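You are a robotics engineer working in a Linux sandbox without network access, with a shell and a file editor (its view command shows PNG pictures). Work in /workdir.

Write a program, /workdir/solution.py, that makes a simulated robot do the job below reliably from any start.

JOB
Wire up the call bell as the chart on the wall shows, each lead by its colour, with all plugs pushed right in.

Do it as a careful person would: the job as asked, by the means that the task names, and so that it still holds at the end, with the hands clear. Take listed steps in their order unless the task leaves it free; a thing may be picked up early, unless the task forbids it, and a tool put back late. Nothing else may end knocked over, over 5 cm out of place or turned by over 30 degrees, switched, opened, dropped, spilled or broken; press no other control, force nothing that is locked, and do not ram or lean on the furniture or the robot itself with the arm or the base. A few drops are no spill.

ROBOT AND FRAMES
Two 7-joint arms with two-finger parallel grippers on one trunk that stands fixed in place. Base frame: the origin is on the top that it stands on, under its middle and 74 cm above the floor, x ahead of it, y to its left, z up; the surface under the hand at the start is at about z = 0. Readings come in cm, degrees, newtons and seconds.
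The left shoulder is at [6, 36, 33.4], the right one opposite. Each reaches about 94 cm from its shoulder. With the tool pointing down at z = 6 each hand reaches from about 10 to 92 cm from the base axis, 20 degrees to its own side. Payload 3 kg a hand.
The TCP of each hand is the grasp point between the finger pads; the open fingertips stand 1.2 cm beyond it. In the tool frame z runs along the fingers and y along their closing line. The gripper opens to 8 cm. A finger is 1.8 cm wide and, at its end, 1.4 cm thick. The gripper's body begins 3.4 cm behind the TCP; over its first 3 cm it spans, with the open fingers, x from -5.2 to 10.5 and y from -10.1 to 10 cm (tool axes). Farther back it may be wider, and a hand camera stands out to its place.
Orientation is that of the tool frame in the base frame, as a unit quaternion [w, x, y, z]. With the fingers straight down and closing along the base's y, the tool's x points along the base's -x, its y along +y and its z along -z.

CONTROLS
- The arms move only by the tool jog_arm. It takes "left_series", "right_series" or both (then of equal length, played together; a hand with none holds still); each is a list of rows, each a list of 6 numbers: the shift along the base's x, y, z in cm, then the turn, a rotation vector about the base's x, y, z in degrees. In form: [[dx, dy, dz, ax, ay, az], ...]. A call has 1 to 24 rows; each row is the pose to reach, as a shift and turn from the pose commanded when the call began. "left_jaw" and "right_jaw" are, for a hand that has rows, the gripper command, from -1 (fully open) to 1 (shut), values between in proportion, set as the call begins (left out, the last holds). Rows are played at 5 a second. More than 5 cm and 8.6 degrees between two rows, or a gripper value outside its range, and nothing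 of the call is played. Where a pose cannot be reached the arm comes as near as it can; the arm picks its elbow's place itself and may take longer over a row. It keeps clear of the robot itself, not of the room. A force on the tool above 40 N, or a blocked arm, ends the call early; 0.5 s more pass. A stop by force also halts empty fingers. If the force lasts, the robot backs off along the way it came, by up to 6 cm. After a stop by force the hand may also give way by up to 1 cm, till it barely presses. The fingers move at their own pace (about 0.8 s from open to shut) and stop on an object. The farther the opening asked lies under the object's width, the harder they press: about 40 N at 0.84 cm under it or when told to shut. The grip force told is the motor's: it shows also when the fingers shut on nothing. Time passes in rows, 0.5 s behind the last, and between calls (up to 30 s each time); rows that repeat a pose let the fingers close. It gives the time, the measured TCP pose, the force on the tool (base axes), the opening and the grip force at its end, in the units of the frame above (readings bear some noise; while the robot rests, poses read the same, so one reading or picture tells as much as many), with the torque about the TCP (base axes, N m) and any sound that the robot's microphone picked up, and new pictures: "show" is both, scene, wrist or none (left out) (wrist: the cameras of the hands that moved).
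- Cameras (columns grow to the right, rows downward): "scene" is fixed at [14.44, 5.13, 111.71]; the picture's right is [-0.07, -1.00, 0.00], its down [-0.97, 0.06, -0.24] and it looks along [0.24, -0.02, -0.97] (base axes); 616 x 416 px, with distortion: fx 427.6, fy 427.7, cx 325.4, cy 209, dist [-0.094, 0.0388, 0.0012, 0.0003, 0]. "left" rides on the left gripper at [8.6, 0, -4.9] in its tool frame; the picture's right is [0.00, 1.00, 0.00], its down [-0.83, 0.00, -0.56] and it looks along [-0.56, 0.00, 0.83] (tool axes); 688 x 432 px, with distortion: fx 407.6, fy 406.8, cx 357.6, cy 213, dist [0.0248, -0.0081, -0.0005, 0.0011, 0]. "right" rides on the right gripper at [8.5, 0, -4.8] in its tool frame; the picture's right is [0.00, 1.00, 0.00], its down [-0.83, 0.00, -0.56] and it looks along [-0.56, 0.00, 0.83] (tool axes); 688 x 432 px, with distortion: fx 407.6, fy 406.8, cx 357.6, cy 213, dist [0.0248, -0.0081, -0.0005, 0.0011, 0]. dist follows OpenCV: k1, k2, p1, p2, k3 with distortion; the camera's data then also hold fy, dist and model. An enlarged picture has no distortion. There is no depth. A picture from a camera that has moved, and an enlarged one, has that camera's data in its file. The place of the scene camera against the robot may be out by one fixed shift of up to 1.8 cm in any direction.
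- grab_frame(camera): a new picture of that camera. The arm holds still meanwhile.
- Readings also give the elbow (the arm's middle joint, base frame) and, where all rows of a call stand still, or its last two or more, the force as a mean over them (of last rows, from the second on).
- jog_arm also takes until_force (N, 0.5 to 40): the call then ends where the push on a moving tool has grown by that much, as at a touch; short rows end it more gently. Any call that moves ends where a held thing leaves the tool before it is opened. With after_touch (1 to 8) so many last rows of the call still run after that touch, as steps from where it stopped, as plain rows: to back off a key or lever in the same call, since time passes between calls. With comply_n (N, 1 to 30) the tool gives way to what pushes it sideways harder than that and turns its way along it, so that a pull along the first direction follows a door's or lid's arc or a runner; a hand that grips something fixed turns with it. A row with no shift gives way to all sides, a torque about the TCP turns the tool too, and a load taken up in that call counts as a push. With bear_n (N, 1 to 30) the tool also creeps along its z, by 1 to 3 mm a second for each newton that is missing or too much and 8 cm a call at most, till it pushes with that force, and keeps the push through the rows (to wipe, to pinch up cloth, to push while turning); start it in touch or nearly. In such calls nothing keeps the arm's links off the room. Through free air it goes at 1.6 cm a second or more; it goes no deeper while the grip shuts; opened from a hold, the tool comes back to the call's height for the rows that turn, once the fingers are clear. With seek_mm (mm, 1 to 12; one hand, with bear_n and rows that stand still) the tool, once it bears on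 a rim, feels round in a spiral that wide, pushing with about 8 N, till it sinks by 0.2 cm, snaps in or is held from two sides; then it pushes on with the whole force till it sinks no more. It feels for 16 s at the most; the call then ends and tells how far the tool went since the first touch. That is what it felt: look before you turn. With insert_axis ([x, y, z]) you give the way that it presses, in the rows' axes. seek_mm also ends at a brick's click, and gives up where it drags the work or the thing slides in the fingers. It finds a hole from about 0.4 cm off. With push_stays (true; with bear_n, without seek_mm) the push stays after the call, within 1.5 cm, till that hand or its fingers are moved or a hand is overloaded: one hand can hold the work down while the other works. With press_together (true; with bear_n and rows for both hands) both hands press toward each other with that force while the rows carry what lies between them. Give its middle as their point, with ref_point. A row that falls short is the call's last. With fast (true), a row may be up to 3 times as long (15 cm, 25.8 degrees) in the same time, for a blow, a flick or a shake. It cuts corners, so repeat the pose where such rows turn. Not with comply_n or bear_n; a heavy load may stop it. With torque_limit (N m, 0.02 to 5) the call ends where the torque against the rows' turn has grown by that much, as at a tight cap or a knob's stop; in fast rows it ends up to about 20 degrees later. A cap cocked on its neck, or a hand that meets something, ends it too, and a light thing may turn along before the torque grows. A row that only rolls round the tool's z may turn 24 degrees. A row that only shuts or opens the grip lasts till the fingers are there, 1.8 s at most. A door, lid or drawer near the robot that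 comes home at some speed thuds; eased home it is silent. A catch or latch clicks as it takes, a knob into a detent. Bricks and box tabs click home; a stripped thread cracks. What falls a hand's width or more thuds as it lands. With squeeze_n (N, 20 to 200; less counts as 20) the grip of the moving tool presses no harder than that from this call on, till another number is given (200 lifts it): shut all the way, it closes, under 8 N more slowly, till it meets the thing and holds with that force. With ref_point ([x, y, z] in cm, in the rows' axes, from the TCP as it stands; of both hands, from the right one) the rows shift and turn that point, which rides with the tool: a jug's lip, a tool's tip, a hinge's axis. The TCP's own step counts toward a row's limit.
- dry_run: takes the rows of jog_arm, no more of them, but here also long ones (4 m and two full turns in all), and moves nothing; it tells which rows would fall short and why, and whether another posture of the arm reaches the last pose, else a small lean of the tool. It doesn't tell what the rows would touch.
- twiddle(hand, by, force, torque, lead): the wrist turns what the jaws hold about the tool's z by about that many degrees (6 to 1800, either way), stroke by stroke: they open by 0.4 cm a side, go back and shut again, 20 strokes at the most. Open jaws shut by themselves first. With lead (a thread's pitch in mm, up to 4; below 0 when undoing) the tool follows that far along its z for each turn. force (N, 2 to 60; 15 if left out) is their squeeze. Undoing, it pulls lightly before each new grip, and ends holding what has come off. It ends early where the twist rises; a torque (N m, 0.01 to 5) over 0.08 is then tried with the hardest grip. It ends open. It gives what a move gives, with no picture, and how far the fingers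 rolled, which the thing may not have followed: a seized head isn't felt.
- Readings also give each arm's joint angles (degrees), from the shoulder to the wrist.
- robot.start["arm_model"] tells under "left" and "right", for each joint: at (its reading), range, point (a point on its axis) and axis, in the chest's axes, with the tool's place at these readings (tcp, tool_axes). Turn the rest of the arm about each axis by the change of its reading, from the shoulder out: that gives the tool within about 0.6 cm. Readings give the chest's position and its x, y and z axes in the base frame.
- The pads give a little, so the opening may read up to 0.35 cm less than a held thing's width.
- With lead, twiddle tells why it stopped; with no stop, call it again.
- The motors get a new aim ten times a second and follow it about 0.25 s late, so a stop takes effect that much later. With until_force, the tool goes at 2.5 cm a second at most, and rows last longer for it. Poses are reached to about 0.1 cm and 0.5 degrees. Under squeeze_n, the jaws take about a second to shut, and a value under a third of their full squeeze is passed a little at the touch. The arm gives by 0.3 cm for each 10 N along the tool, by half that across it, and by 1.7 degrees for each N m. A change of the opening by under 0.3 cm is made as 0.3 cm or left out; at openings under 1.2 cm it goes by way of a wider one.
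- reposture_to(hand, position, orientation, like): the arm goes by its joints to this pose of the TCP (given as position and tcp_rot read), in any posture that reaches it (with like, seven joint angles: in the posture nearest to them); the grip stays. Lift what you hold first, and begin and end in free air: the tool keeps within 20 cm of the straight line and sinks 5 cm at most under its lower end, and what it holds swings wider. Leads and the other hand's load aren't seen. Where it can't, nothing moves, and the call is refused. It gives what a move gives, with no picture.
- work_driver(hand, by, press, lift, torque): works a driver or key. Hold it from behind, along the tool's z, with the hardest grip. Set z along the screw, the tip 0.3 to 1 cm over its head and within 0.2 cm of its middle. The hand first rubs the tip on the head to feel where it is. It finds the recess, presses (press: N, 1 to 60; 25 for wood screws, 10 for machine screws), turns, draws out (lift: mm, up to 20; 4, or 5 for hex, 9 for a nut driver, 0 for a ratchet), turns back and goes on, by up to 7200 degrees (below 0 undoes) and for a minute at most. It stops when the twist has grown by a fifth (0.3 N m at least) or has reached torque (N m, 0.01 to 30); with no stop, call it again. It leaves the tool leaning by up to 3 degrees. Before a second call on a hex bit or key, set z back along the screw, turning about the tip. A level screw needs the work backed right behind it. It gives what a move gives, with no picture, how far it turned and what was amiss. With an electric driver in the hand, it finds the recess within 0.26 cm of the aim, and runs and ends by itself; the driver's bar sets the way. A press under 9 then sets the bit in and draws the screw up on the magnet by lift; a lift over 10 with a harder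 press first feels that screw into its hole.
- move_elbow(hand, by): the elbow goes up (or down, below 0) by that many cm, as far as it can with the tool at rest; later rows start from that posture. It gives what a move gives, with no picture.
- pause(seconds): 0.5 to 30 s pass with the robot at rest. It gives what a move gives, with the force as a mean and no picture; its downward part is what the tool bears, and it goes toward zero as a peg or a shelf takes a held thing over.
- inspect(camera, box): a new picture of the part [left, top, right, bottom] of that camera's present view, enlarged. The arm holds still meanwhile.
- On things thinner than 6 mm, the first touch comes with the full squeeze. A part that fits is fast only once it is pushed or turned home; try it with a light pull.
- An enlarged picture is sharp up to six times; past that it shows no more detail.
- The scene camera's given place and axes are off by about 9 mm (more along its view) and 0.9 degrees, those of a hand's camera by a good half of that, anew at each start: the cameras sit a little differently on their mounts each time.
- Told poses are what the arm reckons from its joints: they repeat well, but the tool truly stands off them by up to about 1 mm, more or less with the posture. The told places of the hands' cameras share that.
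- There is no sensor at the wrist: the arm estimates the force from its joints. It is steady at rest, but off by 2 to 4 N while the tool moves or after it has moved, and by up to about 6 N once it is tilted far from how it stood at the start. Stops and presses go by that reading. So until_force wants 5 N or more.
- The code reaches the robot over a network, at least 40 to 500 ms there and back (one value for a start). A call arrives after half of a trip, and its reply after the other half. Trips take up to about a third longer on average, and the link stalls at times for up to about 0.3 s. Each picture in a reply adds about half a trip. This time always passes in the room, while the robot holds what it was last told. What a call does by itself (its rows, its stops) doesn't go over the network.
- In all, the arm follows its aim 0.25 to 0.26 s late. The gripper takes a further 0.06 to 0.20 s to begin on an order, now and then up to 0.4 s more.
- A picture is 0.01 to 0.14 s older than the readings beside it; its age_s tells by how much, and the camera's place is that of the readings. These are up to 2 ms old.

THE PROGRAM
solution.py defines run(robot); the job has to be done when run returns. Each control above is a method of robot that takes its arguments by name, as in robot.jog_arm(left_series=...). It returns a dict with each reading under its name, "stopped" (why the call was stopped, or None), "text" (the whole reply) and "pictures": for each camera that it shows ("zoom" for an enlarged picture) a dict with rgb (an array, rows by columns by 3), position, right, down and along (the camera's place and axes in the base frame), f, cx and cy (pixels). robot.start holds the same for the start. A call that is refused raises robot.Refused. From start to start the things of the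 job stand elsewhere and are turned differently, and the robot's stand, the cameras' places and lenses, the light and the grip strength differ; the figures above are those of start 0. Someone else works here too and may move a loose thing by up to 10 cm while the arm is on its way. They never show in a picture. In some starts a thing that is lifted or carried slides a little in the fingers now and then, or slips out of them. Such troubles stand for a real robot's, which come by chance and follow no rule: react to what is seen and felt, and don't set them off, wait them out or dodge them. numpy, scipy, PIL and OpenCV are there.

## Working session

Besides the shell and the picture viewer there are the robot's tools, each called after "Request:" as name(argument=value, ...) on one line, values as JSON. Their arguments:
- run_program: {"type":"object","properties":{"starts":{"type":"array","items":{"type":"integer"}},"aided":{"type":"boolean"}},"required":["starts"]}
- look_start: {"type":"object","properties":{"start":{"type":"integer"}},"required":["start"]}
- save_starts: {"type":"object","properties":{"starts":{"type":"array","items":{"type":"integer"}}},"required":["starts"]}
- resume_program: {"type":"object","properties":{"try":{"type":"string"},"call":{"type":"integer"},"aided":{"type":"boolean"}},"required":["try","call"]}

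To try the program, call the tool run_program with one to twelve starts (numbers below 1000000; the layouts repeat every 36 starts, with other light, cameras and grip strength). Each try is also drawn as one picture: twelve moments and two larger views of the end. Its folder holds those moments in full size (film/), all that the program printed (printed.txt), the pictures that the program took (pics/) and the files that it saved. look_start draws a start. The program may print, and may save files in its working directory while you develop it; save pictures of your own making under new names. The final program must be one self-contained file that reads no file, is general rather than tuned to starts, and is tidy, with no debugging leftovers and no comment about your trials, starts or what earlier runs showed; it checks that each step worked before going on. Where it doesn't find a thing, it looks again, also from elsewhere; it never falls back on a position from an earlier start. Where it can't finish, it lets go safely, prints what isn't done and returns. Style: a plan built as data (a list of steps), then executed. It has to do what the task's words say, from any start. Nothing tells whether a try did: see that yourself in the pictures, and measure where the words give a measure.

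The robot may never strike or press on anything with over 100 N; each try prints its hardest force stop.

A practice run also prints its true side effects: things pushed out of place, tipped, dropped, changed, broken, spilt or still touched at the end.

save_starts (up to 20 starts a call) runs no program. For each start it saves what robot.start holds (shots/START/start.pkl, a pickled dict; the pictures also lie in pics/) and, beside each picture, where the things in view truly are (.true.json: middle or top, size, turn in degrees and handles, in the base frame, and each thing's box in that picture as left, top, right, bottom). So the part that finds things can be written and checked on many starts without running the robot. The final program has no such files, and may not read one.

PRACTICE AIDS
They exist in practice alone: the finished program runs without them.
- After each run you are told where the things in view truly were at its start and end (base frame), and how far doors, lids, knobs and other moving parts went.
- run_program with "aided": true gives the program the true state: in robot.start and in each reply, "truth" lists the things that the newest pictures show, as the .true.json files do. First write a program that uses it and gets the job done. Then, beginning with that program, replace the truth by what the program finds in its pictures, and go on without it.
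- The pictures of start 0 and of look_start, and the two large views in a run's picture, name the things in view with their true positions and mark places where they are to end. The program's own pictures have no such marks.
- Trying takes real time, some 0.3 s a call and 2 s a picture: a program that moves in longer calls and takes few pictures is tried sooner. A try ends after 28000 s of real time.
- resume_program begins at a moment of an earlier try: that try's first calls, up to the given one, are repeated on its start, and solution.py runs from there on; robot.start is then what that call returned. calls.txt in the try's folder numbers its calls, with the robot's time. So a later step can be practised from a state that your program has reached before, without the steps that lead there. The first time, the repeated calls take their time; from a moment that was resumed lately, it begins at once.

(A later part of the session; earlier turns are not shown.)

```bash
cd /workdir; cat src/65_clutter.py
```

```text
# ---------------------------------------------------------------- where to take hold

Grip = namedtuple("Grip", "pose opening least crowding awkward lever", defaults=(PLUG_OPENING, 1.0, 0.0, 0.0, 0.0))


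def push_pose(plug, roll=0.0):
    """How the hand holds a plug to push it home: leaning back, so that it stays clear of the boxes."""
    frame = plug.frame @ turn("x", roll)
    return Pose(plug.shoulder + frame @ PUSH_GRIP, frame @ attitude(0, PUSH_TILT))


def pinch_pose(point, yaw, tilt, lowest):
    """The fingertips around point, their lowest edge at the height lowest."""
    R = attitude(yaw, tilt)
    return Pose(np.r_[point[:2] - 0.8 * R[:2, 2], lowest + 0.9 * abs(R[2, 0]) + 1.2 * abs(R[2, 2])], R)


def backed(pose):
    """The hand drawn back along its fingers till they are clear of what they held."""
    return pose.shifted(-4.5 * pose.R[:, 2])


def raised(pose, height):
    return pose.shifted((height - pose.p[2]) * UP)


def hand_is_clear(pose, room, solid):
    """Whether the gripper's body keeps off the boxes, the board and the points solid."""
    corners = np.array([corner for low, high in HAND_BOXES for corner in product(*zip(low, high))])
    x, _, z = room.local(corners @ pose.R.T + pose.p).T
    local = (solid - pose.p) @ pose.R
    inside = ((local[:, None] > HAND_BOXES[:, 0] - [0.3, 0.3, 9]) & (local[:, None] < HAND_BOXES[:, 1] + 0.3)).all(-1)
    return not inside.any() and (z > BOARD_TOP + 0.7).all() and ((x < -0.3) | (z > BOXES_TOP + 0.3)).all()


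def crowding(points, pose, opening=PLUG_OPENING, margin=0.1):
    """How much of points lies where the open fingers pass, or between them, as they come down to pose."""
    x, y, z = ((points - pose.p) @ pose.R).T
    reach = opening / 2 + 1.4 + 0.25 * np.minimum(1.2 - z, 4.6)
    depth = np.min([0.9 - np.abs(x), reach - np.abs(y), 1.2 - z], axis=0) + margin
    return np.clip(depth, 0, 0.5).sum()


def natural_heading(plug, anchor):
    """About how the stiff cable turns a loose plug while the lead's other end is in the socket at anchor."""
    back, aside = anchor[0] - plug.middle[0], plug.middle[1] - anchor[1]
    return np.sign(aside) * np.clip(2 * abs(aside) + 3.6 * back - 40, -20, 70)


def tethered(plug, anchor):
    """About how a loose plug comes to lie once the lead's other end is in the socket at anchor."""
    offset = (plug.middle - anchor) * [1, 1, 0]
    dragged = plug.headed(0, offset * (min(1.0, TETHER / np.linalg.norm(offset)) - 1))
    return dragged.headed(natural_heading(dragged, anchor))


def arch(first, second, room):
    """About where the cable hangs between two sockets."""
    share = np.linspace(0, 1, 160)[:, None]
    depth = 0.41 * np.sqrt(max(CABLE_LENGTH ** 2 - np.sum((second - first) ** 2), 0))
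    return first + share * (second - first) - (4 + 4 * depth * share * (1 - share)) * room.inward - 2.5 * UP


class Scene:
    """The points of all that lies and hangs around middle, with their colours, carved out of several maps."""

    def __init__(self, boards, middle, plugs, solid):
        self.boards, self.plugs, self.solid, self.room = boards, plugs, solid, boards[0].room
        self.floor = min(self.room.origin[2] + BOARD_TOP, middle[2] - BODY_RADIUS)
        span = np.arange(-15, 15, 0.25)
        points = np.stack(np.meshgrid(span, span, np.arange(0.2, 6, 0.25)), -1).reshape(-1, 3) + np.r_[middle[:2], self.floor]
        labels = np.array([board.sample(board.labels(), points, order=0) for board in boards])
        filled = (labels != 1).all(0)
        votes = np.array([(labels[:, filled] == number + 2).sum(0) for number in range(len(COLOURS))])
        sure = votes.max(0) >= 2
        self.points, self.colours = points[filled][sure], np.array(COLOURS)[votes.argmax(0)[sure]]

    def shadowed(self, line, radius):
        """In how many of the maps each point falls on the image of a round thing along the points line."""
        return sum(cdist(board.drop(self.points), board.drop(line)).min(1) < 1.2 * radius + 0.25 for board in self.boards)


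class Spot:
    """A loose plug that is to go into socket: its cable, the clutter around it, and how it can be held and moved.

    anchor is the socket that the lead's other end is in, or goes into first; None if this end goes first.
    """

    def __init__(self, scene, plug, socket, anchor, partner=None):
        self.scene, self.room, self.plug, self.socket, self.anchor = scene, scene.room, plug, socket, anchor
        self.tied = anchor is not None and anchor.filled
        self.flank = np.sign(plug.middle[1] - (partner.middle if partner else (anchor or socket).place)[1])
        points, mine = scene.points, scene.colours == plug.colour
        self.cable = self.trace(points[mine])
        along, across, up = plug.local(points).T
        own = (np.abs(across) < 1.25) & (up < 1.8) & (along > -BODY_LENGTH - 2) & (along < plug.pin + 0.6)
        links = np.vstack([plug.at(-BODY_LENGTH), self.cable])
        line = np.linspace(links[:-1], links[1:], 4).reshape(-1, 3)
        own |= scene.shadowed(plug.at(np.linspace(-BODY_LENGTH, 0, 10)), BODY_RADIUS) + scene.shadowed(line, 0.2) >= 2
        own &= mine | (scene.colours == "black")
        own |= mine & (cdist(points * [1, 1, 0.55], line * [1, 1, 0.55]).min(1) < 0.9)
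        known = [scene.solid] + [other.hoop(along, 0.35) for other in scene.plugs for along in np.arange(0, other.pin, 0.3)
                                 if np.linalg.norm(other.middle - plug.middle) > 1]
        self.clutter = np.vstack([points[~own]] + known)
        self.foreign = np.vstack([points[~own & ~mine]] + known)

    def trace(self, points):
        """The first stretch of the plug's cable, a point for each cm."""
        links, way, gaps = [self.plug.at(-BODY_LENGTH - 1)], -self.plug.axis, 0
        while len(links) < 13 and gaps < 3:
            ahead = links[-1] + way
            near = points[np.linalg.norm((points - ahead) * [1, 1, 0.6], axis=1) < 0.65]
            gaps = 0 if len(near) > 4 else gaps + 1
            way = unit(0.25 * way + unit(near.mean(0) - links[-1])) if gaps == 0 else way
            links.append(links[-1] + way)
        return np.array(links[:len(links) - gaps])

    def when_taken(self, plug):
        """How the plug, lying like that now, will lie when its turn comes."""
        return plug if self.anchor is None or self.tied else tethered(plug, self.anchor.place)

    def trouble(self, plug, margin):
        """How crowded the plug, lying like that now, will be when its turn comes."""
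        later = self.when_taken(plug)
        if later is plug:
            return crowding(self.clutter, push_pose(plug), margin=margin)
        return max(crowding(self.foreign, push_pose(lying), margin=margin + 0.3) for lying in (plug, later))

    def push_grip(self):
        poses = [push_pose(self.plug).shifted(aside * self.plug.side) for aside in (0, -0.2, 0.2)]
        grips = [Grip(pose, crowding=crowding(self.clutter, pose), awkward=0.2 * (i > 0)) for i, pose in enumerate(poses)]
        return min(grips, key=lambda grip: grip.crowding + grip.awkward)

    def moving_grips(self):
        """Grips on the body, the pin and the cable; lever is how much limp cable lies between them and the plug."""
        def grips(point, way, lowest, opening, least, awkward, lever=0, skew=0):
            for tilt, flip in product((0, 12, 24, -12), (0, 180)):
                yaw = heading(way) + flip + skew
                pose = pinch_pose(point, yaw, tilt, lowest)
                yield Grip(pose, opening, least, crowding(self.clutter, pose, opening, 0.1 if least > 0.5 else 0.2),
                           awkward + abs(tilt) / 20 + 1 - np.cos(np.radians(yaw)), lever)

        plug, floor = self.plug, self.scene.floor
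        for along, lift in product((-1.5, -0.8, -2.2), (0.15, 0.42)):
            yield from grips(plug.at(along), plug.axis, plug.at(along)[2] - BODY_RADIUS + lift, PLUG_OPENING, 1.0,
                             abs(along + 1.5) + lift)
        for along in np.arange(1.5, plug.pin, 0.7):
            yield from grips(plug.at(along), plug.axis, plug.at(along)[2] - 0.55, CABLE_OPENING, THIN, 1.0 + 0.6 * along)
        for i, skew in product(range(1, len(self.cable) - 1), (0, 28, -28)):
            if self.cable[i, 2] < floor + 1.3:
                yield from grips(self.cable[i], self.cable[i - 1] - self.cable[i + 1], floor + 0.05,
                                 PLUG_OPENING if skew else CABLE_OPENING, THIN, 2 + 0.3 * abs(i - 2) + abs(skew) / 14, i, skew)

    def way_out(self):
        """The shift that draws the pin from under whatever lies across it."""
        along, across, up = self.plug.local(self.clutter).T
        over = along[(np.abs(across) < 0.5) & (up > 0.3) & (along > -1.5) & (along < self.plug.pin + 0.3)]
        back = self.plug.pin + 1.0 - np.percentile(over, 10) if len(over) > 5 else 0.0
        return -back * unit(self.plug.axis * [1, 1, 0])

    def open_places(self):
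        """Other places for the plug, each with a cost, the best first."""
        places, now = [], heading(self.plug.axis)
        drop = self.room.origin[2] + BOARD_TOP + BODY_RADIUS - self.plug.middle[2]
        for ahead, aside in product(np.arange(-13.5, 19, 1.5), np.arange(-10.5, 11, 1.5)):
            place = self.plug.headed(0.4 * now + 2 * aside, self.room.R @ [ahead, aside, drop])
            cost = 0.4 * np.hypot(ahead, aside)
            if self.anchor is not None:
                offset = place.middle - self.anchor.place
                cost += 0.5 * max(0.0, 7 - offset[1] * self.flank)
                cost += 2 * max(0.0, np.linalg.norm(offset) - (TETHER + 3 if self.tied else CABLE_LENGTH))
            if self.tied:
                bent = now - natural_heading(self.plug, self.anchor.place)
                place = place.headed(natural_heading(place, self.anchor.place) + 0.5 * bent)
            x, y, _ = self.room.local(place.middle)
            if -23 < x < -6.5 and abs(y) < 31 and np.hypot(ahead, aside) > 2.5:
                along, across, _ = place.local(self.clutter).T
                under = ((np.abs(across) < 1.2) & (along > -5) & (along < place.pin + 0.5)).sum()
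                cost += self.trouble(place, 0.4) + 0.05 * self.trouble(place, 1.3) + 0.02 * under + 0.3 * max(0.0, -16 - x)
                places.append((cost, place))
        return sorted(places, key=lambda entry: entry[0])

    def moves(self, tolerance):
        """Ways to move the plug, as a grip and a place, the best first."""
        grips = [grip for grip in self.moving_grips() if grip.crowding < tolerance]
        moves = []
        for cost, place in self.open_places()[:150]:
            ahead, aside, _ = self.plug.local(place.middle) - self.plug.local(self.plug.middle)
            limp = 0.1 * abs(aside) + 0.4 * max(0.0, ahead)
            moves += [(cost + 2 * grip.crowding + grip.awkward + grip.lever * limp, grip, place) for grip in grips]
        return [move[1:] for move in sorted(moves, key=lambda move: move[0])]

    def move_route(self, grip, place):
        """The poses that take the plug to place: in a hop, or along the board if it is held by its cable."""
        end, low = self.plug.carries(grip.pose, place), grip.pose.shifted(0.4 * UP)
        if grip.lever or self.way_out().any():
            return [low, end.shifted(0.4 * UP), end.shifted(0.1 * UP)]
        return [low.shifted(1.6 * UP), end.shifted(2.0 * UP), end.shifted(0.1 * UP)]
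```

```bash
cd /workdir; cat src/70_skills.py
```

```text
# ---------------------------------------------------------------- the work

class Socket:
    """gap is how far a plug still stands out of it, or None if it is empty."""

    def __init__(self, place):
        self.place, self.colour, self.gap = place, None, None

    @property
    def filled(self):
        return self.gap is not None

    @property
    def done(self):
        return self.filled and self.gap < HOME_GAP


class Job:
    """What is known of the call bell, and the steps that wire it."""

    def __init__(self, robot):
        self.rig, self.sockets, self.loose = Rig(robot), [], []
        self.hands = list(self.rig.hands.values())
        self.sightings, self.survey_shifts = [], cycle([0, 4, -4])
        self.mishaps, self.tight = Counter(), TIGHT

    @property
    def room(self):
        return self.rig.room

    def hands_for(self, y):
        """Both hands, first the one that works best at y: the one from across."""
        return sorted(self.hands, key=lambda hand: hand.sign * y)

    def ends(self, colour):
        """The two sockets of a lead, the left one first."""
        return [socket for socket in self.sockets if socket.colour == colour]

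    def seated(self, socket, gap=0.0):
        return Plug(socket.colour, socket.place - gap * self.room.inward, self.room.inward)

    def unfinished(self):
        """The colours of the leads that are not yet home at both ends."""
        return [colour for colour in COLOURS if sum(socket.done for socket in self.ends(colour)) < 2]

    def solid(self):
        """Points on the plugs that are in."""
        hoops = [self.seated(socket, socket.gap).hoop(along, BODY_RADIUS)
                 for socket in self.sockets if socket.filled for along in np.arange(-4.0, 0.1, 1.0)]
        return np.vstack([np.zeros((0, 3))] + hoops)

    # -------- looking

    def park(self):
        for hand in self.hands:
            hand.park()

    def survey(self):
        """Finds the sockets from many sides, which also tells how each camera sits on its hand."""
        aside = next(self.survey_shifts)
        self.park()
        for hand, (y, distance, yaw, tilt) in product(self.hands, SURVEY_VIEWS):
            target = self.room.world([0, aside - hand.sign * y, SOCKET_HEIGHT])
            view = self.glance([hand], [camera_pose(target, distance, -hand.sign * yaw * share, tilt) for share in (1, 0.5, 0)])
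            self.sightings += [(hand, view, pixel) for pixel in find_rings(view, self.room)]
        for _ in range(2):
            groups = socket_row(self.sightings)
            if len(groups) < 2 * len(COLOURS):
                raise Setback("too few sockets were found")
            places, misses = adjust(groups, self.hands)
        if np.median(np.abs(misses)) > 0.6:
            raise Setback("the pictures of the sockets do not agree")
        self.sockets = [Socket(place) for place in places]
        middle = (places[0] + places[-1]) / 2
        self.rig.room = Room(np.r_[middle[:2], places[:, 2].mean() - SOCKET_HEIGHT], heading(places[0] - places[-1]) - 90, 0.0)

    def read_chart(self):
        """Gives the sockets their colours, by matching the words on the chart with the words over the sockets."""
        views = {view.remount(hand.mount) for hand, view, _ in self.sightings}
        labels = [socket_words(views, self.room, socket.place) for socket in self.sockets]
        for y, z, distance in CHART_VIEWS:
            poses = [camera_pose(self.room.world([WALL_BEHIND, y, z]), distance, self.room.yaw, tilt) for tilt in (36, 28, 20)]
            wiring = match_chart(chart_rows(self.glance(self.hands[::-1], poses), self.room), labels)
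            if wiring:
                for number, colour in wiring.items():
                    self.sockets[number].colour = colour
                return
        self.survey()
        raise Setback("the chart does not match the words over the sockets")

    def glance(self, hands, poses):
        """A picture from the first of poses that one of hands can take."""
        for hand, pose in product(hands, poses):
            q = hand.best_posture(pose)[1]
            if q is not None:
                hand.other.park()
                if hand.route(q):
                    hand.swing(pose, q)
                    return hand.look()
        raise Setback(f"neither arm can look from {np.round(poses[0].p)}")

    def note_plugs(self, board):
        """Updates the loose plugs with what a map shows, and returns the ones it shows."""
        seated = [board.drop(self.seated(socket, socket.gap).middle) for socket in self.sockets if socket.filled]
        found = [plug for colour in COLOURS for plug in board.plugs(colour)
                 if all(np.linalg.norm(plug.middle - image) > 1.5 for image in seated)]
        shown = board.sample(cv2.erode(board.seen.astype(np.uint8), np.ones((31, 31))),
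                             np.reshape([plug.middle for plug in self.loose], (-1, 3)), order=0)
        self.loose = found + [plug for plug, visible in zip(self.loose, shown) if not visible
                              and all(np.linalg.norm(plug.middle - other.middle) > 1.2 for other in found)]
        return found

    def scan_board(self, colour=None):
        """Looks for loose plugs: over the board, or from more and more sides till those of a colour are found."""
        for y, distance, yaw, tilt in SCAN_VIEWS if colour else SCAN_VIEWS[:2]:
            target = self.room.world([-15, y, 0])
            poses = [camera_pose(target, distance, share * yaw, tilt) for share in (1, 0.5, 0)]
            self.note_plugs(BoardMap(self.glance(self.hands_for(y), poses), self.room))
            if colour and len(self.pairs(colour)) == sum(not socket.filled for socket in self.ends(colour)):
                return

    def pairs(self, colour):
        """The lead's empty sockets, each with a loose plug, in the order that disturbs the second plug least."""
        def disturbance(pairs):
            (socket, first), (other, second) = pairs
            flank = np.sign(second.middle[1] - first.middle[1])
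            aside = flank * (second.middle[1] - socket.place[1])
            return 3 * max(0.0, 7 - aside) + max(0.0, aside - 14) + CROSSING * (flank * (other.place[1] - socket.place[1]) < 0)

        sockets = [socket for socket in self.ends(colour) if not socket.filled]
        plugs = [plug for plug in self.loose if plug.colour == colour][:len(sockets)]
        if len(plugs) < 2:
            return [(min(sockets, key=lambda socket: abs(socket.place[1] - plug.middle[1])), plug) for plug in plugs]
        return min((list(zip(*order)) for order in product(permutations(sockets), permutations(plugs))), key=disturbance)

    def next_plugs(self, colour):
        """The pair that comes next, and the other one if its plug lies close by."""
        pairs = self.pairs(colour)
        return [pair for pair in pairs if np.linalg.norm(pair[1].middle - pairs[0][1].middle) < 13]

    def study(self, colour):
        """Looks at a lead's loose plugs from above and from both sides. Returns their spots, the next one first."""
        for _ in range(3):
            if len(self.pairs(colour)) < sum(not socket.filled for socket in self.ends(colour)):
                self.scan_board(colour)
            expected = self.next_plugs(colour)
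            if not expected:
                raise Setback(f"no loose {colour} plug was found")
            middle = np.mean([plug.middle for _, plug in expected], axis=0)
            hands = self.hands_for(middle[1] + expected[0][0].place[1])
            poses = [camera_pose(middle - 2 * self.room.inward, distance, 0, tilt)
                     for distance, tilt in product((27, 33), (-8, -16, 0))]
            boards = [BoardMap(self.glance(hands, poses), self.room)]
            found, pairs = self.note_plugs(boards[0]), self.next_plugs(colour)
            if len(pairs) >= len(expected) and all(plug in found and np.linalg.norm(plug.middle - middle) < 8 for _, plug in pairs):
                break
            self.loose = [plug for plug in self.loose if all(plug is not lost for _, lost in expected)]
        else:
            raise Setback(f"the {colour} plugs were not found again")
        for side in (1, -1):
            poses = [camera_pose(middle - 1.5 * self.room.inward, distance, side * yaw, tilt)
                     for (yaw, tilt), distance in product(SIDE_VIEWS, (27, 33))]
            boards.append(BoardMap(self.glance(hands, poses), self.room))
        scene, spots = Scene(boards, middle, found, self.solid()), []
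        for socket, plug in pairs:
            plug, fit = fit_plug(plug, boards)
            if fit < 0.6:
                raise Setback(f"a {colour} plug was moved")
            other = next(end for end in self.ends(colour) if end is not socket)
            spots.append(Spot(scene, plug, socket, other if spots or other.filled else None, spots[0].plug if spots else None))
        return spots

    def check(self, *sockets):
        """Measures from straight above how far the plugs stand out of some sockets, or of all that the chart names."""
        sockets = sockets or [socket for socket in self.sockets if socket.colour]
        while sockets:
            group = [socket for socket in sockets if sockets[0].place[1] - socket.place[1] < 19]
            sockets = sockets[len(group):]
            middle = np.mean([socket.place for socket in group], axis=0)
            Rs = [attitude(self.room.yaw + 180, tilt) for tilt in (-14, -22, -6)]
            poses = [Pose(middle - 0.8 * self.room.inward + height * UP - R @ CAMERA_PLACE, R)
                     for height, R in product((22, 26), Rs)]
            board = BoardMap(self.glance(self.hands_for(middle[1]), poses), self.room, middle[2])
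            for socket in group:
                fits = [fit_plug(self.seated(socket, gap), [board]) for gap in np.arange(0, PIN_LENGTH[socket.colour], 0.9)]
                plug, fit = max(fits, key=lambda entry: entry[1])
                along, across, _ = self.seated(socket).local(plug.shoulder)
                inside = fit > 0.55 and abs(across) < 0.6 and -along < 0.8 * plug.pin and plug.axis @ self.room.inward > 0.95
                socket.gap = max(0.0, -along) if inside else None
                note("   CHECK", socket.colour, round(socket.place[1]), round(fit, 2), round(-along, 2), round(across, 2), round(heading(plug.axis)), socket.gap is not None)

    # -------- choosing

    def lead_order(self):
        """The colours still to wire, in the order in which the leads get least in each other's way."""
        colours = self.unfinished()
        pairs = {colour: self.pairs(colour) for colour in colours}
        plugs = {colour: [tethered(plug, pairs[colour][0][0].place) if second else plug
                          for second, (_, plug) in enumerate(pairs[colour])] for colour in colours}
        lying = {colour: np.reshape([plug.at(np.arange(-16, plug.pin, 0.25)) for _, plug in pairs[colour]], (-1, 3))
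                 for colour in colours}
        hanging = {colour: arch(*[socket.place for socket in self.ends(colour)], self.room) for colour in colours}

        def hindrance(points, colour, margin):
            return sum(min(1.0, crowding(points, push_pose(plug), margin=margin) / 6) for plug in plugs[colour])

        cost = {(early, late): hindrance(lying[late], early, 0.7) + hindrance(hanging[early], late, 1.0)
                + 0.3 * hindrance(hanging[early], late, 3.0) + 0.05 * (early == "black")
                for early, late in permutations(colours, 2)}
        return min(permutations(colours), key=lambda order: sum(cost[pair] for pair in combinations(order, 2)))

    def reach(self, grip, then, hands, finish=()):
        """A hand and a posture above grip from which it can take hold and jog on through then and finish, or None."""
        path, solid = [backed(grip).shifted(6 * UP), backed(grip), grip] + then, self.solid()
        if not all(hand_is_clear(a.towards(b, share), self.room, solid) for a, b in zip(path, path[1:]) for share in (0.5, 1)):
            return None
        path += finish
        path += [backed(path[-1]), raised(backed(path[-1]), CLEAR_HEIGHT)]
        options = [(*hand.best_posture(path[0], path[1:], low=True), hand) for hand in hands]
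        options = [(min(comfort, 12) - 3 * hands.index(hand), hand, q) for comfort, q, hand in options if q is not None]
        return max(options, key=lambda option: option[0])[1:] if options else None

    def carry_route(self, grip, way_out, socket, roll):
        """The poses from a grip on the board to just before the socket, and the pose with the plug home."""
        home = push_pose(self.seated(socket), roll)
        front = home.shifted(-(PIN_LENGTH[socket.colour] + 0.6) * self.room.inward)
        over, clear = front.shifted(3.5 * UP), grip.shifted(0.4 * UP + way_out)
        return [grip.shifted(0.4 * UP), clear, raised(clear, over.p[2]), over, front], home

    def reach_socket(self, grip, way_out, socket):
        """A hand, its posture and its roll about the pin for taking a plug straight to its socket, or None."""
        hands = self.hands_for(socket.place[1])
        for rolled, group in ((0, hands), (1, hands[:1]), (1, hands[1:])):
            roll = 8.0 * rolled * group[0].sign
            route, home = self.carry_route(grip, way_out, socket, roll)
            choice = self.reach(grip, route[:3], group, route[3:] + [home])
            if choice:
                return (*choice, roll)
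        return None

    def choose_move(self, spot, tolerance, doubt):
        """A hand, its posture, a grip and a route that move a plug to where it can be taken, or None."""
        verdicts, failed = [], Counter()
        for grip, place in spot.moves(tolerance):
            verdict = next((good for near, good in verdicts if np.linalg.norm(near - place.middle) < 2.2), None)
            if verdict is None:
                later = push_pose(spot.when_taken(place)).shifted(-doubt * self.room.inward)
                verdict = self.reach_socket(later, np.zeros(3), spot.socket) is not None
                verdicts.append((place.middle, verdict))
            if verdict and failed[id(grip)] < 2:
                route = spot.move_route(grip, place)
                choice = self.reach(grip.pose, route, self.hands_for(spot.plug.middle[1] + spot.socket.place[1]))
                if choice:
                    note("   moving", "lever", grip.lever, "crowd", round(grip.crowding, 1), "awk", round(grip.awkward, 1), np.round(spot.plug.shoulder, 1), "->", np.round(place.shoulder, 1), round(heading(place.axis)), "trouble", round(spot.trouble(place, 0.1), 1))
                    return (*choice, grip, route)
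                failed[id(grip)] += 1
        return None

    # -------- handling

    def take(self, hand, q, grip, spot=None):
        """Comes down and takes hold, after a last look from close by at the spot's plug. Returns the pose of the hold."""
        pose = grip.pose
        hand.swing(backed(pose).shifted(6 * UP), q, grip.opening)
        hand.move(backed(pose), until_force=GUARD)
        if spot:
            close = BoardMap(hand.look(), self.room)
            plug = fit_plug(spot.plug, [spot.scene.boards[0], close])[0]
            if Outline(close, plug).overlap(plug) < 0.55 or np.linalg.norm(plug.middle - spot.plug.middle) > 0.6:
                raise Setback(f"the {plug.colour} plug was moved")
            pose = spot.plug.carries(pose, plug)
        hand.jog(pose.shifted(-2.5 * pose.R[:, 2]), pose, step=0.5, until_force=GUARD)
        if hand.pose.gap(pose)[0] > 0.35:
            raise Setback("something lies under the fingers")
        hand.set_jaws(0.0)
        if not hand.holds(grip.least):
            raise Setback("the fingers did not get their hold")
        return pose

    def let_go(self, hand):
        """Opens the fingers and takes the hand up, shaking off a cable that has caught on them."""
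        if hand.reading("opening") < PLUG_OPENING - 0.2:
            hand.set_jaws(PLUG_OPENING + 0.1)
        hand.aim = hand.pose
        if hand.pose.p[2] < 7 and hand.can_jog(backed(hand.pose)):
            hand.jog(backed(hand.pose), until_force=GUARD + 2)
        low = hand.pose
        for opening, twist in SHAKES:
            turned = Pose(low.p, turn("z", twist) @ low.R)
            ways = [[turned, raised(turned, height)] for height in (CLEAR_HEIGHT, 14) if height > low.p[2]]
            way = next((way for way in ways if hand.can_jog(*way)), None)
            if way is None and twist == 0:
                return
            if way and hand_is_clear(turned, self.room, self.solid()) or twist == 0:
                if not hand.jog(*way, opening=opening, until_force=GUARD + 2)["stopped"]:
                    return
                note("   HOOKED", opening, twist)
                hand.jog(raised(hand.pose, low.p[2]), until_force=2 * GUARD)
        raise Setback(f"the {hand.side} hand is caught in a cable")

    def free_hands(self):
        """Lets go of whatever is held, and lifts the hands off the work."""
        for hand in self.hands:
            if hand.pose.p[2] < 16 or hand.holds(THIN):
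                self.let_go(hand)

    def push_home(self, hand, home, pin):
        """Pushes the held plug into the socket before it, till it snaps."""
        inward = self.room.inward
        heard = hand.jog(home, step=0.3, until_force=GUARD)["text"]
        if (home.p - hand.pose.p) @ inward > pin - 0.2 and "snap" not in heard:
            heard = hand.jog(bear_n=14, seek_mm=5, insert_axis=inward.tolist())["text"]
        for force in (28, 36):
            if "snap" not in heard and (home.p - hand.pose.p) @ inward < pin - 0.2:
                beyond = hand.pose.shifted(((home.p - hand.pose.p) @ inward + force / 14) * inward)
                heard = hand.jog(beyond, step=0.2, until_force=force)["text"]
                hand.jog(hand.pose.shifted(-0.02 * inward))
        if "snap" not in heard:
            raise Setback("the plug did not snap in")

    def plug_in(self, spot, grip, hand, q, roll):
        held = self.take(hand, q, grip, spot)
        route, home = self.carry_route(held, spot.way_out(), spot.socket, roll)
        try:
            hand.move(*route, until_force=GUARD + 2)
            peek(hand)
            if not hand.holds(1.0):
                raise Setback(f"the {spot.plug.colour} plug slipped out")
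            self.push_home(hand, home, spot.plug.pin)
        except Setback:
            self.put_back(hand, route)
            self.let_go(hand)
            self.check(spot.socket)
            raise
        spot.socket.gap = 0.0
        self.loose.remove(min(self.loose, key=lambda plug: np.linalg.norm(plug.middle - spot.plug.middle)))
        self.let_go(hand)

    def put_back(self, hand, route):
        """Draws a plug that is still held off the boxes and lays it down where it was lifted."""
        if hand.holds(THIN):
            hand.aim = hand.pose
            out = hand.pose.shifted(min(0.0, (route[-1].p - hand.pose.p) @ self.room.inward) * self.room.inward)
            way = [out, raised(out, route[2].p[2]), route[2], route[1]] if out.p[2] > 4 else []
            if hand.can_jog(*way):
                hand.jog(*way, until_force=2 * GUARD)

    def press_in(self, socket):
        """Takes hold of a plug that stands out of its socket and pushes it home."""
        grip, home = Grip(push_pose(self.seated(socket, socket.gap))), push_pose(self.seated(socket))
        choice = self.reach(grip.pose.shifted(-0.6 * self.room.inward), [], self.hands_for(socket.place[1]), [home])
        if choice is None:
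            raise Setback(f"neither arm reaches the {socket.colour} plug in its socket")
        try:
            self.take(*choice, grip)
            self.push_home(choice[0], home, np.inf)
        finally:
            self.let_go(choice[0])
            self.check(socket)

    def make_room(self, spot):
        """Moves a plug to where it can be taken. Tells whether there was a way to."""
        choice = self.choose_move(spot, FREE, 1.5) or self.choose_move(spot, self.tight, 0.0)
        if choice:
            hand, q, grip, route = choice
            self.take(hand, q, grip, None if grip.lever else spot)
            hand.jog(*route, until_force=GUARD + 2)
            moved = hand.pose.p - grip.pose.p
            self.loose = [plug.headed(heading(plug.axis), moved * [1, 1, 0])
                          if np.linalg.norm(plug.middle - spot.plug.middle) < 1 else plug for plug in self.loose]
            self.let_go(hand)
        return choice is not None

    def plug_next(self, colour):
        """Puts a lead's next plug into its socket, after moving it or its partner into the open where need be."""
        for moves in range(6):
            if self.rig.state["time"] > PATIENCE:
                raise Blocked("it is taking too long")
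            spot, *others = self.study(colour)
            grip = spot.push_grip()
            choice = self.reach_socket(grip.pose, spot.way_out(), spot.socket)
            note("   plug", colour, np.round(spot.plug.shoulder, 1), round(heading(spot.plug.axis)), "to", round(spot.socket.place[1]), "push", round(grip.crowding, 1), choice and (choice[0].side, choice[2]), "out", np.round(spot.way_out(), 1), "cable", len(spot.cable), [(np.round(o.plug.shoulder, 1), round(heading(o.when_taken(o.plug).axis)), round(o.trouble(o.plug, 0.1), 1)) for o in others])
            keep(self, [spot] + others)
            if choice is None or grip.crowding > (FREE if moves < 2 else TIGHT) or self.mishaps[colour] > 1:
                self.mishaps[colour] = min(self.mishaps[colour], 1)
                if self.make_room(spot):
                    continue
            if moves < 3 and others and not self.will_do(others[0]) and self.make_room(others[0]):
                continue
            if choice is None or grip.crowding > self.tight:
                break
            self.mishaps[colour] += 1
            self.plug_in(spot, grip, *choice)
            self.mishaps[colour] = 0
            return
        raise Blocked(f"a {colour} plug lies where it cannot be taken")

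    def wire(self, colour):
        """Gets both plugs of a lead home."""
        for _ in self.ends(colour):
            for socket in self.ends(colour):
                if socket.filled and not socket.done:
                    self.press_in(socket)
            if not all(socket.filled for socket in self.ends(colour)):
                self.plug_next(colour)

    def will_do(self, spot):
        """Whether a lead's second plug can stay where it lies till its turn comes."""
        later = push_pose(spot.when_taken(spot.plug))
        return spot.trouble(spot.plug, 0.1) < TIGHT and self.reach_socket(later, np.zeros(3), spot.socket) is not None


# ---------------------------------------------------------------- the plan

Step = namedtuple("Step", "words action arguments", defaults=((),))

LEARNING_PLAN = [Step("find the sockets", Job.survey), Step("read the chart", Job.read_chart)]
FINDING_PLAN = [Step("find the loose plugs", Job.scan_board)]
CLOSING_PLAN = [Step("let go", Job.free_hands), Step("take the hands clear", Job.park)]


def wiring_plan(job):
    leads = [Step(f"wire the {colour} lead", Job.wire, (colour,)) for colour in job.lead_order()]
    return leads + [Step("check all plugs", Job.check)]


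def attempt(job, step):
    """Tries a step till it works, letting go after each failure. Tells whether it worked."""
    for _ in range(TRIES):
        note("=====", step.words)
        try:
            step.action(job, *step.arguments)
            return True
        except Exception as trouble:
            note("SETBACK", repr(trouble), "" if isinstance(trouble, Setback) else traceback.format_exc())
            print(f"could not {step.words}: {trouble}")
            with suppress(Setback):
                job.free_hands()
            if isinstance(trouble, Blocked):
                break
    return False


def execute(job, plan):
    """Works through a plan, going on past steps that fail. Tells whether all of them worked."""
    return all([attempt(job, step) for step in plan])


def run(robot):
    job = Job(robot)
    if all(attempt(job, step) for step in LEARNING_PLAN):
        for job.tight in ROUNDS:
            if job.unfinished() and execute(job, FINDING_PLAN):
                execute(job, wiring_plan(job))
    finale(job)
    execute(job, CLOSING_PLAN)
    for colour in job.unfinished():
        print(f"not done: the {colour} lead is not pushed home at both ends")
```

```bash
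cd /workdir; cat src/55_chart.py src/60_plugs.py; cat dev/rec.py
```

```text
# ---------------------------------------------------------------- the chart

def stretches(marks, bridge):
    """Slices over the runs of true marks; gaps up to bridge long do not part them."""
    where = np.flatnonzero(marks)
    return [slice(run[0], run[-1] + 1) for run in np.split(where, np.flatnonzero(np.diff(where) > bridge + 1) + 1) if len(run)]


def last_word(rgb):
    """The ink of the last word on a plain patch, cut to its outline; None if there is no writing."""
    grey = cv2.GaussianBlur(rgb.mean(2), (0, 0), 0.7)
    ink = np.abs(grey - np.median(grey))
    ink = np.clip(ink / max(np.percentile(ink, 98), 12.0), 0, 1)
    lines = [line for line in stretches((ink > 0.55).sum(1) > 1, 0) if line.stop - line.start > 6]
    if not lines:
        return None
    line = ink[lines[-1]]
    word = line[:, stretches((line > 0.55).any(0), 0.32 * len(line))[-1]]
    return word if word.shape[1] > 3 else None


def likeness(word, other):
    """How alike two words look, 1 at best."""
    a, b = (cv2.GaussianBlur(cv2.resize(ink, (72, 24)), (0, 0), 1.0) for ink in (word, other))
    stretch = word.shape[1] / word.shape[0] * other.shape[0] / other.shape[1]
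    return np.corrcoef(a.ravel(), b.ravel())[0, 1] - 0.5 * abs(np.log(stretch))


def socket_words(views, room, place):
    """The word over the socket at place, from each picture that shows it."""
    patches = [view.flatten(place + 2.25 * room.left + 3.9 * UP, -room.left, -UP, (4.5, 2.75), 20) for view in views]
    return [word for word in (last_word(rgb) for rgb, _, seen in patches if seen.all()) if word is not None]


def bar_colour(patch):
    """The colour of the bar that runs across a patch of paper."""
    lines = np.median(patch, axis=1)
    lines /= np.percentile(lines, 75, axis=0)
    bar = lines[np.argmin(np.percentile(patch.min(2), 95, axis=1))]
    return min(CHART_INKS, key=lambda colour: np.linalg.norm(bar - CHART_INKS[colour]))


def chart_rows(view, room):
    """The rows of the chart: each bar's colour, with the words in the frames at its two ends."""
    rgb, _, seen = view.flatten(room.world([WALL_BEHIND, 45, 60]), -room.left, -UP, (90, 46), 12)
    grey = cv2.GaussianBlur(rgb.mean(2), (0, 0), 0.8)
    paper = (grey > 0.78 * cv2.morphologyEx(grey, cv2.MORPH_CLOSE, np.ones((25, 25)))) | ~seen
    stats = cv2.connectedComponentsWithStats(paper.astype(np.uint8), connectivity=4)[2][1:]
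    frames = sorted((x, y, w, h) for x, y, w, h, area in stats if 100 < w < 280 and 30 < h < 80 and area > 0.5 * w * h)
    rows = []
    for left, right in combinations(frames, 2):
        if abs(left[1] - right[1]) < 15 and right[0] - left[0] - left[2] > 60:
            words = [last_word(rgb[y + 4:y + h - 4, x + 6:x + w - 6]) for x, y, w, h in (left, right)]
            if all(word is not None for word in words):
                rows.append((bar_colour(rgb[left[1]:left[1] + left[3], left[0] + left[2] + 12:right[0] - 12]), words))
    return rows


def match_chart(rows, labels):
    """For each socket number that the chart names, its colour. None if the reading is not beyond doubt."""
    if sorted(colour for colour, _ in rows) != sorted(COLOURS):
        return None
    scores = np.array([[max([-1.0] + [likeness(word, seen) for seen in label]) for label in labels]
                       for _, words in rows for word in words])
    second, best = np.sort(scores, axis=1)[:, -2:].T
    wiring = {number: rows[i // 2][0] for i, number in enumerate(scores.argmax(1))}
    note("   CHART", np.round(best, 2), np.round(best - second, 2))
    return wiring if len(wiring) == len(scores) and best.min() > 0.55 and (best - second).min() > 0.04 else None


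# ---------------------------------------------------------------- plugs

def ramp(value, zero, one):
    return np.clip((value - zero) / (one - zero), 0, 1)


def colour_shares(rgb, wood):
    """For each lead colour, how much each pixel is of it (0 to 1). wood is how the board looks in that light."""
    balanced = rgb * (WOOD / wood) + 1.0
    r, g, b = np.moveaxis(balanced / balanced.sum(-1, keepdims=True), -1, 0)
    shares = {"red": ramp(r - g, 0.24, 0.44),
              "green": ramp(g - np.maximum(r, b), -0.04, 0.18),
              "blue": ramp(b - np.maximum(r, g), -0.06, 0.14),
              "yellow": ramp(g - b, 0.18, 0.29) * ramp(r - g, -0.02, 0.04)}
    light = balanced[..., 0] / WOOD[0]
    dark = np.maximum(ramp(light, 0.58, 0.36), ramp(light, 0.8, 0.5) * ramp(r - b, 0.24, 0.14))
    shares["black"] = dark * ramp(np.max(list(shares.values()), axis=0), 0.5, 0.1)
    return shares


class Plug:
    """A plug by its shoulder (where the pin leaves the body) and the way its pin points."""

    def __init__(self, colour, shoulder, axis):
        self.colour, self.shoulder, self.axis = colour, np.array(shoulder, float), unit(axis)
        self.side = unit(np.cross(UP, self.axis))
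        self.top = np.cross(self.axis, self.side)
        self.frame = np.array([self.axis, self.side, self.top]).T
        self.middle = self.at(-BODY_LENGTH / 2)
        self.pin = PIN_LENGTH[colour]

    def at(self, along):
        return self.shoulder + np.multiply.outer(along, self.axis)

    def local(self, points):
        return (points - self.shoulder) @ self.frame

    def varied(self, change):
        """Shifted along, across and up (cm), then swung sideways and upward (degrees) about its middle."""
        axis = unit(self.frame @ np.r_[1.0, np.tan(np.radians(change[3:]))])
        return Plug(self.colour, self.middle + self.frame @ change[:3] + axis * BODY_LENGTH / 2, axis)

    def headed(self, yaw, shift=0.0):
        """Lying level with that heading, its middle shifted."""
        axis = turn("z", yaw)[:, 0]
        return Plug(self.colour, self.middle + shift + axis * BODY_LENGTH / 2, axis)

    def carries(self, pose, to):
        """Where a pose that rides with this plug is when the plug lies like the plug to."""
        turned = to.frame @ self.frame.T
        return Pose(to.shoulder + turned @ (pose.p - self.shoulder), turned @ pose.R)

    def hoop(self, along, radius):
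        angles = np.linspace(0, 2 * np.pi, 20, endpoint=False)
        return self.at(along) + radius * (np.outer(np.cos(angles), self.side) + np.outer(np.sin(angles), self.top))


def outside(points, corners):
    """How far each of points lies outside the convex outline of corners, in the plane."""
    rim = corners[cv2.convexHull(corners.astype(np.float32), returnPoints=False)[:, 0]]
    normals = unit((np.roll(rim, -1, 0) - rim)[:, ::-1] * [1, -1])
    return (points @ normals.T - (rim * normals).sum(1)).max(1)


class BoardMap:
    """A picture laid flat on a level plane before the boxes: where each colour is seen."""

    SCALE = 10

    def __init__(self, view, room, height=BOARD_TOP + BODY_RADIUS):
        self.view, self.room, self.corner = view, room, room.world([0, 48, height])
        rgb, self.points, self.seen = view.flatten(self.corner, -room.left, -room.inward, (96, 46), self.SCALE)
        self.seen &= view.project(self.points)[..., 1] < view.project(view.told[0] + FINGERTIPS @ view.told[1])[1]
        for level in (BOARD_TOP, BOXES_TOP):
            self.seen &= room.local(self.drop(self.points, room.origin[2] + level))[..., 0] < -0.3
        warm = rgb[self.seen & (rgb[..., 0] > 1.9 * rgb[..., 2])]
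        wood = np.median(warm, axis=0) if len(warm) > 500 else WOOD
        light = cv2.medianBlur(np.where(self.seen, rgb[..., 0], wood[0]).astype(np.uint8), 5 * self.SCALE + 1) / wood[0]
        shares = colour_shares(rgb, wood * np.clip(light, 0.5, 1.3)[..., None])
        self.shares = {colour: (share * self.seen).astype(np.float32) for colour, share in shares.items()}

    def drop(self, points, level=None):
        """Where the camera sees points on the plane, or on another level."""
        eye, level = self.view.eye, self.corner[2] if level is None else level
        return eye + (points - eye) * ((level - eye[2]) / (points[..., 2:] - eye[2]))

    def sample(self, layer, points, order=1):
        offset = (self.corner - self.drop(points)) * self.SCALE
        return map_coordinates(layer, [offset @ self.room.inward, offset @ self.room.left], order=order)

    def labels(self):
        """0 where nothing is seen, 1 for bare ground, and from 2 on the colours in their order."""
        grown = [cv2.dilate(self.shares[colour], np.ones((3, 3))) for colour in COLOURS]
        return (np.argmax([np.full(self.seen.shape, 0.5)] + grown, axis=0) + 1) * self.seen

    def beyond(self, spots, plug, start, end, radius):
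        """How far spots on the plane lie outside the outline of the plug's round part from start to end."""
        return outside(spots, self.drop(np.vstack([plug.hoop(start, radius), plug.hoop(end, radius)]))[:, :2])

    def plugs(self, colour):
        """The loose plugs of a colour that the picture shows."""
        bodies = (cv2.GaussianBlur(self.shares[colour], (0, 0), 0.45 * self.SCALE) > 0.55).astype(np.uint8)
        _, _, stats, middles = cv2.connectedComponentsWithStats(bodies)
        found = []
        for area, (column, row) in zip(stats[1:, cv2.CC_STAT_AREA] / self.SCALE ** 2, middles[1:].astype(int)):
            if 0.25 < area < 16:
                plug, fit = fit_plug(self.guess(colour, self.points[row, column]), [self])
                if fit > 0.6 and all(np.linalg.norm(plug.middle - other.middle) > 1 for other in found):
                    found.append(self.pointed(plug))
        return found

    def guess(self, colour, middle):
        """The best of all headings for a body near middle."""
        along, across = np.meshgrid(np.linspace(-1.4, 1.4, 8), [-1.2, -0.45, 0, 0.45, 1.2])
        weights = np.where(np.abs(across) < 1, 1.0, -1.0)
        axes = np.array([turn("z", yaw)[:, 0] for yaw in range(0, 180, 6)])
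        points = middle + along[..., None, None] * axes + across[..., None, None] * np.cross(UP, axes)
        axis = axes[np.argmax((self.sample(self.shares[colour], points) * weights[..., None]).sum((0, 1)))]
        return self.pointed(Plug(colour, middle + axis * BODY_LENGTH / 2, axis))

    def pointed(self, plug):
        """The plug, turned end for end if its cable is found at the wrong end."""
        def cable(axis):
            ways = np.array([turn("z", bend) @ axis for bend in range(-30, 31, 5)])
            points = plug.middle - 2.0 * axis - np.linspace(1.0, 2.4, 8)[:, None, None] * ways
            return self.sample(self.shares[plug.colour], points).mean(0).max()

        if cable(plug.axis) + 0.15 * plug.axis @ self.room.inward >= cable(-plug.axis):
            return plug
        return Plug(plug.colour, plug.at(-BODY_LENGTH), -plug.axis)


class Outline:
    """The spots around a plug's body in one map, to hold a guess of its pose against."""

    def __init__(self, board, plug):
        self.board = board
        near = board.seen & (np.abs(board.points[..., :2] - plug.middle[:2]).max(-1) < 5)
        spots, shares = board.points[near][:, :2], {colour: share[near] for colour, share in board.shares.items()}
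        foreign = np.max([share for colour, share in shares.items() if colour not in (plug.colour, "black")], axis=0)
        body = board.beyond(spots, plug, 0, -BODY_LENGTH, BODY_RADIUS)
        use = (body < 0.6) & (foreign < 0.3) & (board.beyond(spots, plug, -BODY_LENGTH, -BODY_LENGTH - 2.5, 0.45) > 0)
        if plug.colour == "black":
            use &= (board.beyond(spots, plug, 0, plug.pin + 0.3, 0.45) > 0) | (body < -0.3)
        self.spots, self.share = spots[use], shares[plug.colour][use]
        self.shown = (body[use] < 0).sum() > 1.5 * board.SCALE ** 2

    def cover(self, plug, swell=0.0):
        return 0.5 - 0.5 * np.tanh((self.board.beyond(self.spots, plug, 0, -BODY_LENGTH, BODY_RADIUS) - swell) / 0.08)

    def overlap(self, plug):
        cover = self.cover(plug)
        return np.minimum(cover, self.share).sum() / (np.maximum(cover, self.share).sum() + 1e-6)


def fit_plug(plug, boards):
    """The pose of a lying plug that fits its outline in the maps best, and how well it fits (0 to 1)."""
    level = boards[0].corner[2]
    for _ in range(2):
        outlines = [outline for outline in (Outline(board, plug) for board in boards) if outline.shown]
        if not outlines:
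            return plug, 0.0

        def misses(change):
            guess = plug.varied(change[:5])
            lying = np.array([guess.middle[2] - level, 4 * guess.axis[2]])
            return np.concatenate([outline.cover(guess, swell) - outline.share for outline, swell in zip(outlines, change[5:])]
                                  + [lying * (30 if len(outlines) == 1 else 6), 7 * change[5:]])

        scales = [1, 1, 1, 30, 30] + [1] * len(outlines)
        plug = plug.varied(least_squares(misses, np.zeros(len(scales)), x_scale=scales, ftol=1e-3, max_nfev=20).x[:5])
    fit = np.mean([outline.overlap(plug) for outline in outlines])
    if -0.35 < plug.middle[2] - level < 0.2 and abs(plug.axis[2]) < 0.03:
        plug = Plug(plug.colour, np.r_[plug.shoulder[:2], level], plug.axis * [1, 1, 0])
    return plug, fit


# ---- development recorder
import pickle, os, sys, time, traceback
PATIENCE = 1700.0
_N = [0]
_LOG = open('log.txt', 'a', buffering=1)
def note(*a): print(*a, file=_LOG)
_call = Rig.call
def _logged(self, name, **k):
    r = _call(self, name, **k)
    _N[0] += 1
    h = k.get('hand') or k.get('camera') or ('left' if 'left_series' in k else 'right')
    if h not in ('left', 'right'): h = 'left'
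    if name not in ('grab_frame', 'inspect'):
        ex = {a: b for a, b in k.items() if not a.endswith('series') and a not in ('hand', 'position', 'orientation', 'like')}
        note(f"#{_N[0]} t={r.get('time')} {name} {h} {len(k.get(h + '_series', []))} {ex} -> p={r.get(h + '_position')} F={r.get(h + '_force')} o={r.get(h + '_opening')} g={r.get(h + '_grip_force')} q={np.round(r.get(h + '_joint angles', [0])).astype(int).tolist()}",
              ('DEV %.0f' % np.abs(np.array(k['like']) - r[h + '_joint angles']).max()) if 'like' in k else '', (r.get('stopped') or '')[:110])
        extra = [l for l in r['text'].split('\n') if not l.startswith(('time', 'left_', 'right_', 'chest', 'head', 'stops so far')) and 'joints allow' not in l]
        extra = [l for l in extra if not l.startswith(('stopped in', 'hardest press'))]
        if extra: note('     ', extra)
    for c, p in (r.get('pictures') or {}).items():
        f = sys._getframe(1); tags = []
        while f and len(tags) < 5:
            tags.append(f.f_code.co_name); f = f.f_back
        tag = [t for t in tags if t not in ('look', 'glance', '<listcomp>', '<genexpr>')][0]
        q = dict(p); q['png'] = cv2.imencode('.png', p['rgb'])[1]; del q['rgb']
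        q['state'] = {a: b for a, b in r.items() if a != 'pictures'}; q['side'] = h
        q['mount'] = self.hands[h].mount.copy(); q['room'] = (self.room.origin, self.room.yaw)
        pickle.dump(q, open(f'v{_N[0]:04d}_{h[0]}_{tag}.pkl', 'wb'))
        note(f"#{_N[0]} picture {h} {tag}")
        if tag in ('peek', 'take'):
            hp = self.hands[h].pose
            T = [t for t in r.get('truth', []) if 'plug' in t['name']]
            if T:
                t = min(T, key=lambda t: np.linalg.norm(t['centre'] - hp.p - (4 * hp.R[:, 2] if tag == 'take' else 0)))
                M = hp.R @ attitude(0, PUSH_TILT).T
                note('   truth', t['name'], t['centre'], t['yaw'] + 90, t['tilt'], 'INHAND' if tag == 'peek' else '', np.round((t['centre'] - hp.p) @ M + PUSH_GRIP + [4 - t['size'][2] / 2, 0, 0], 2) if tag == 'peek' else '')
    return r
Rig.call = _logged
def keep(job, spots):
    P = lambda p: (p.colour, p.shoulder, p.axis)
    pickle.dump(dict(plug=P(spots[0].plug), clutter=spots[0].clutter.astype(np.float16), cable=spots[0].cable,
                     spots=[(P(s.plug), job.sockets.index(s.socket)) for s in spots], found=[P(p) for p in spots[0].scene.plugs],
                     sockets=[vars(s) for s in job.sockets], loose=[P(p) for p in job.loose], room=(job.room.origin, job.room.yaw),
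                     mounts=[h.mount for h in job.hands]), open(f's{_N[0]:04d}.pk', 'wb'))
def peek(hand):
    hand.look(hand.pose.p - 0.6 * UP, 6)
def finale(job):
    print('done', sum(s.done for s in job.sockets), 'calls', _N[0], 'cpu', round(time.process_time()))
```

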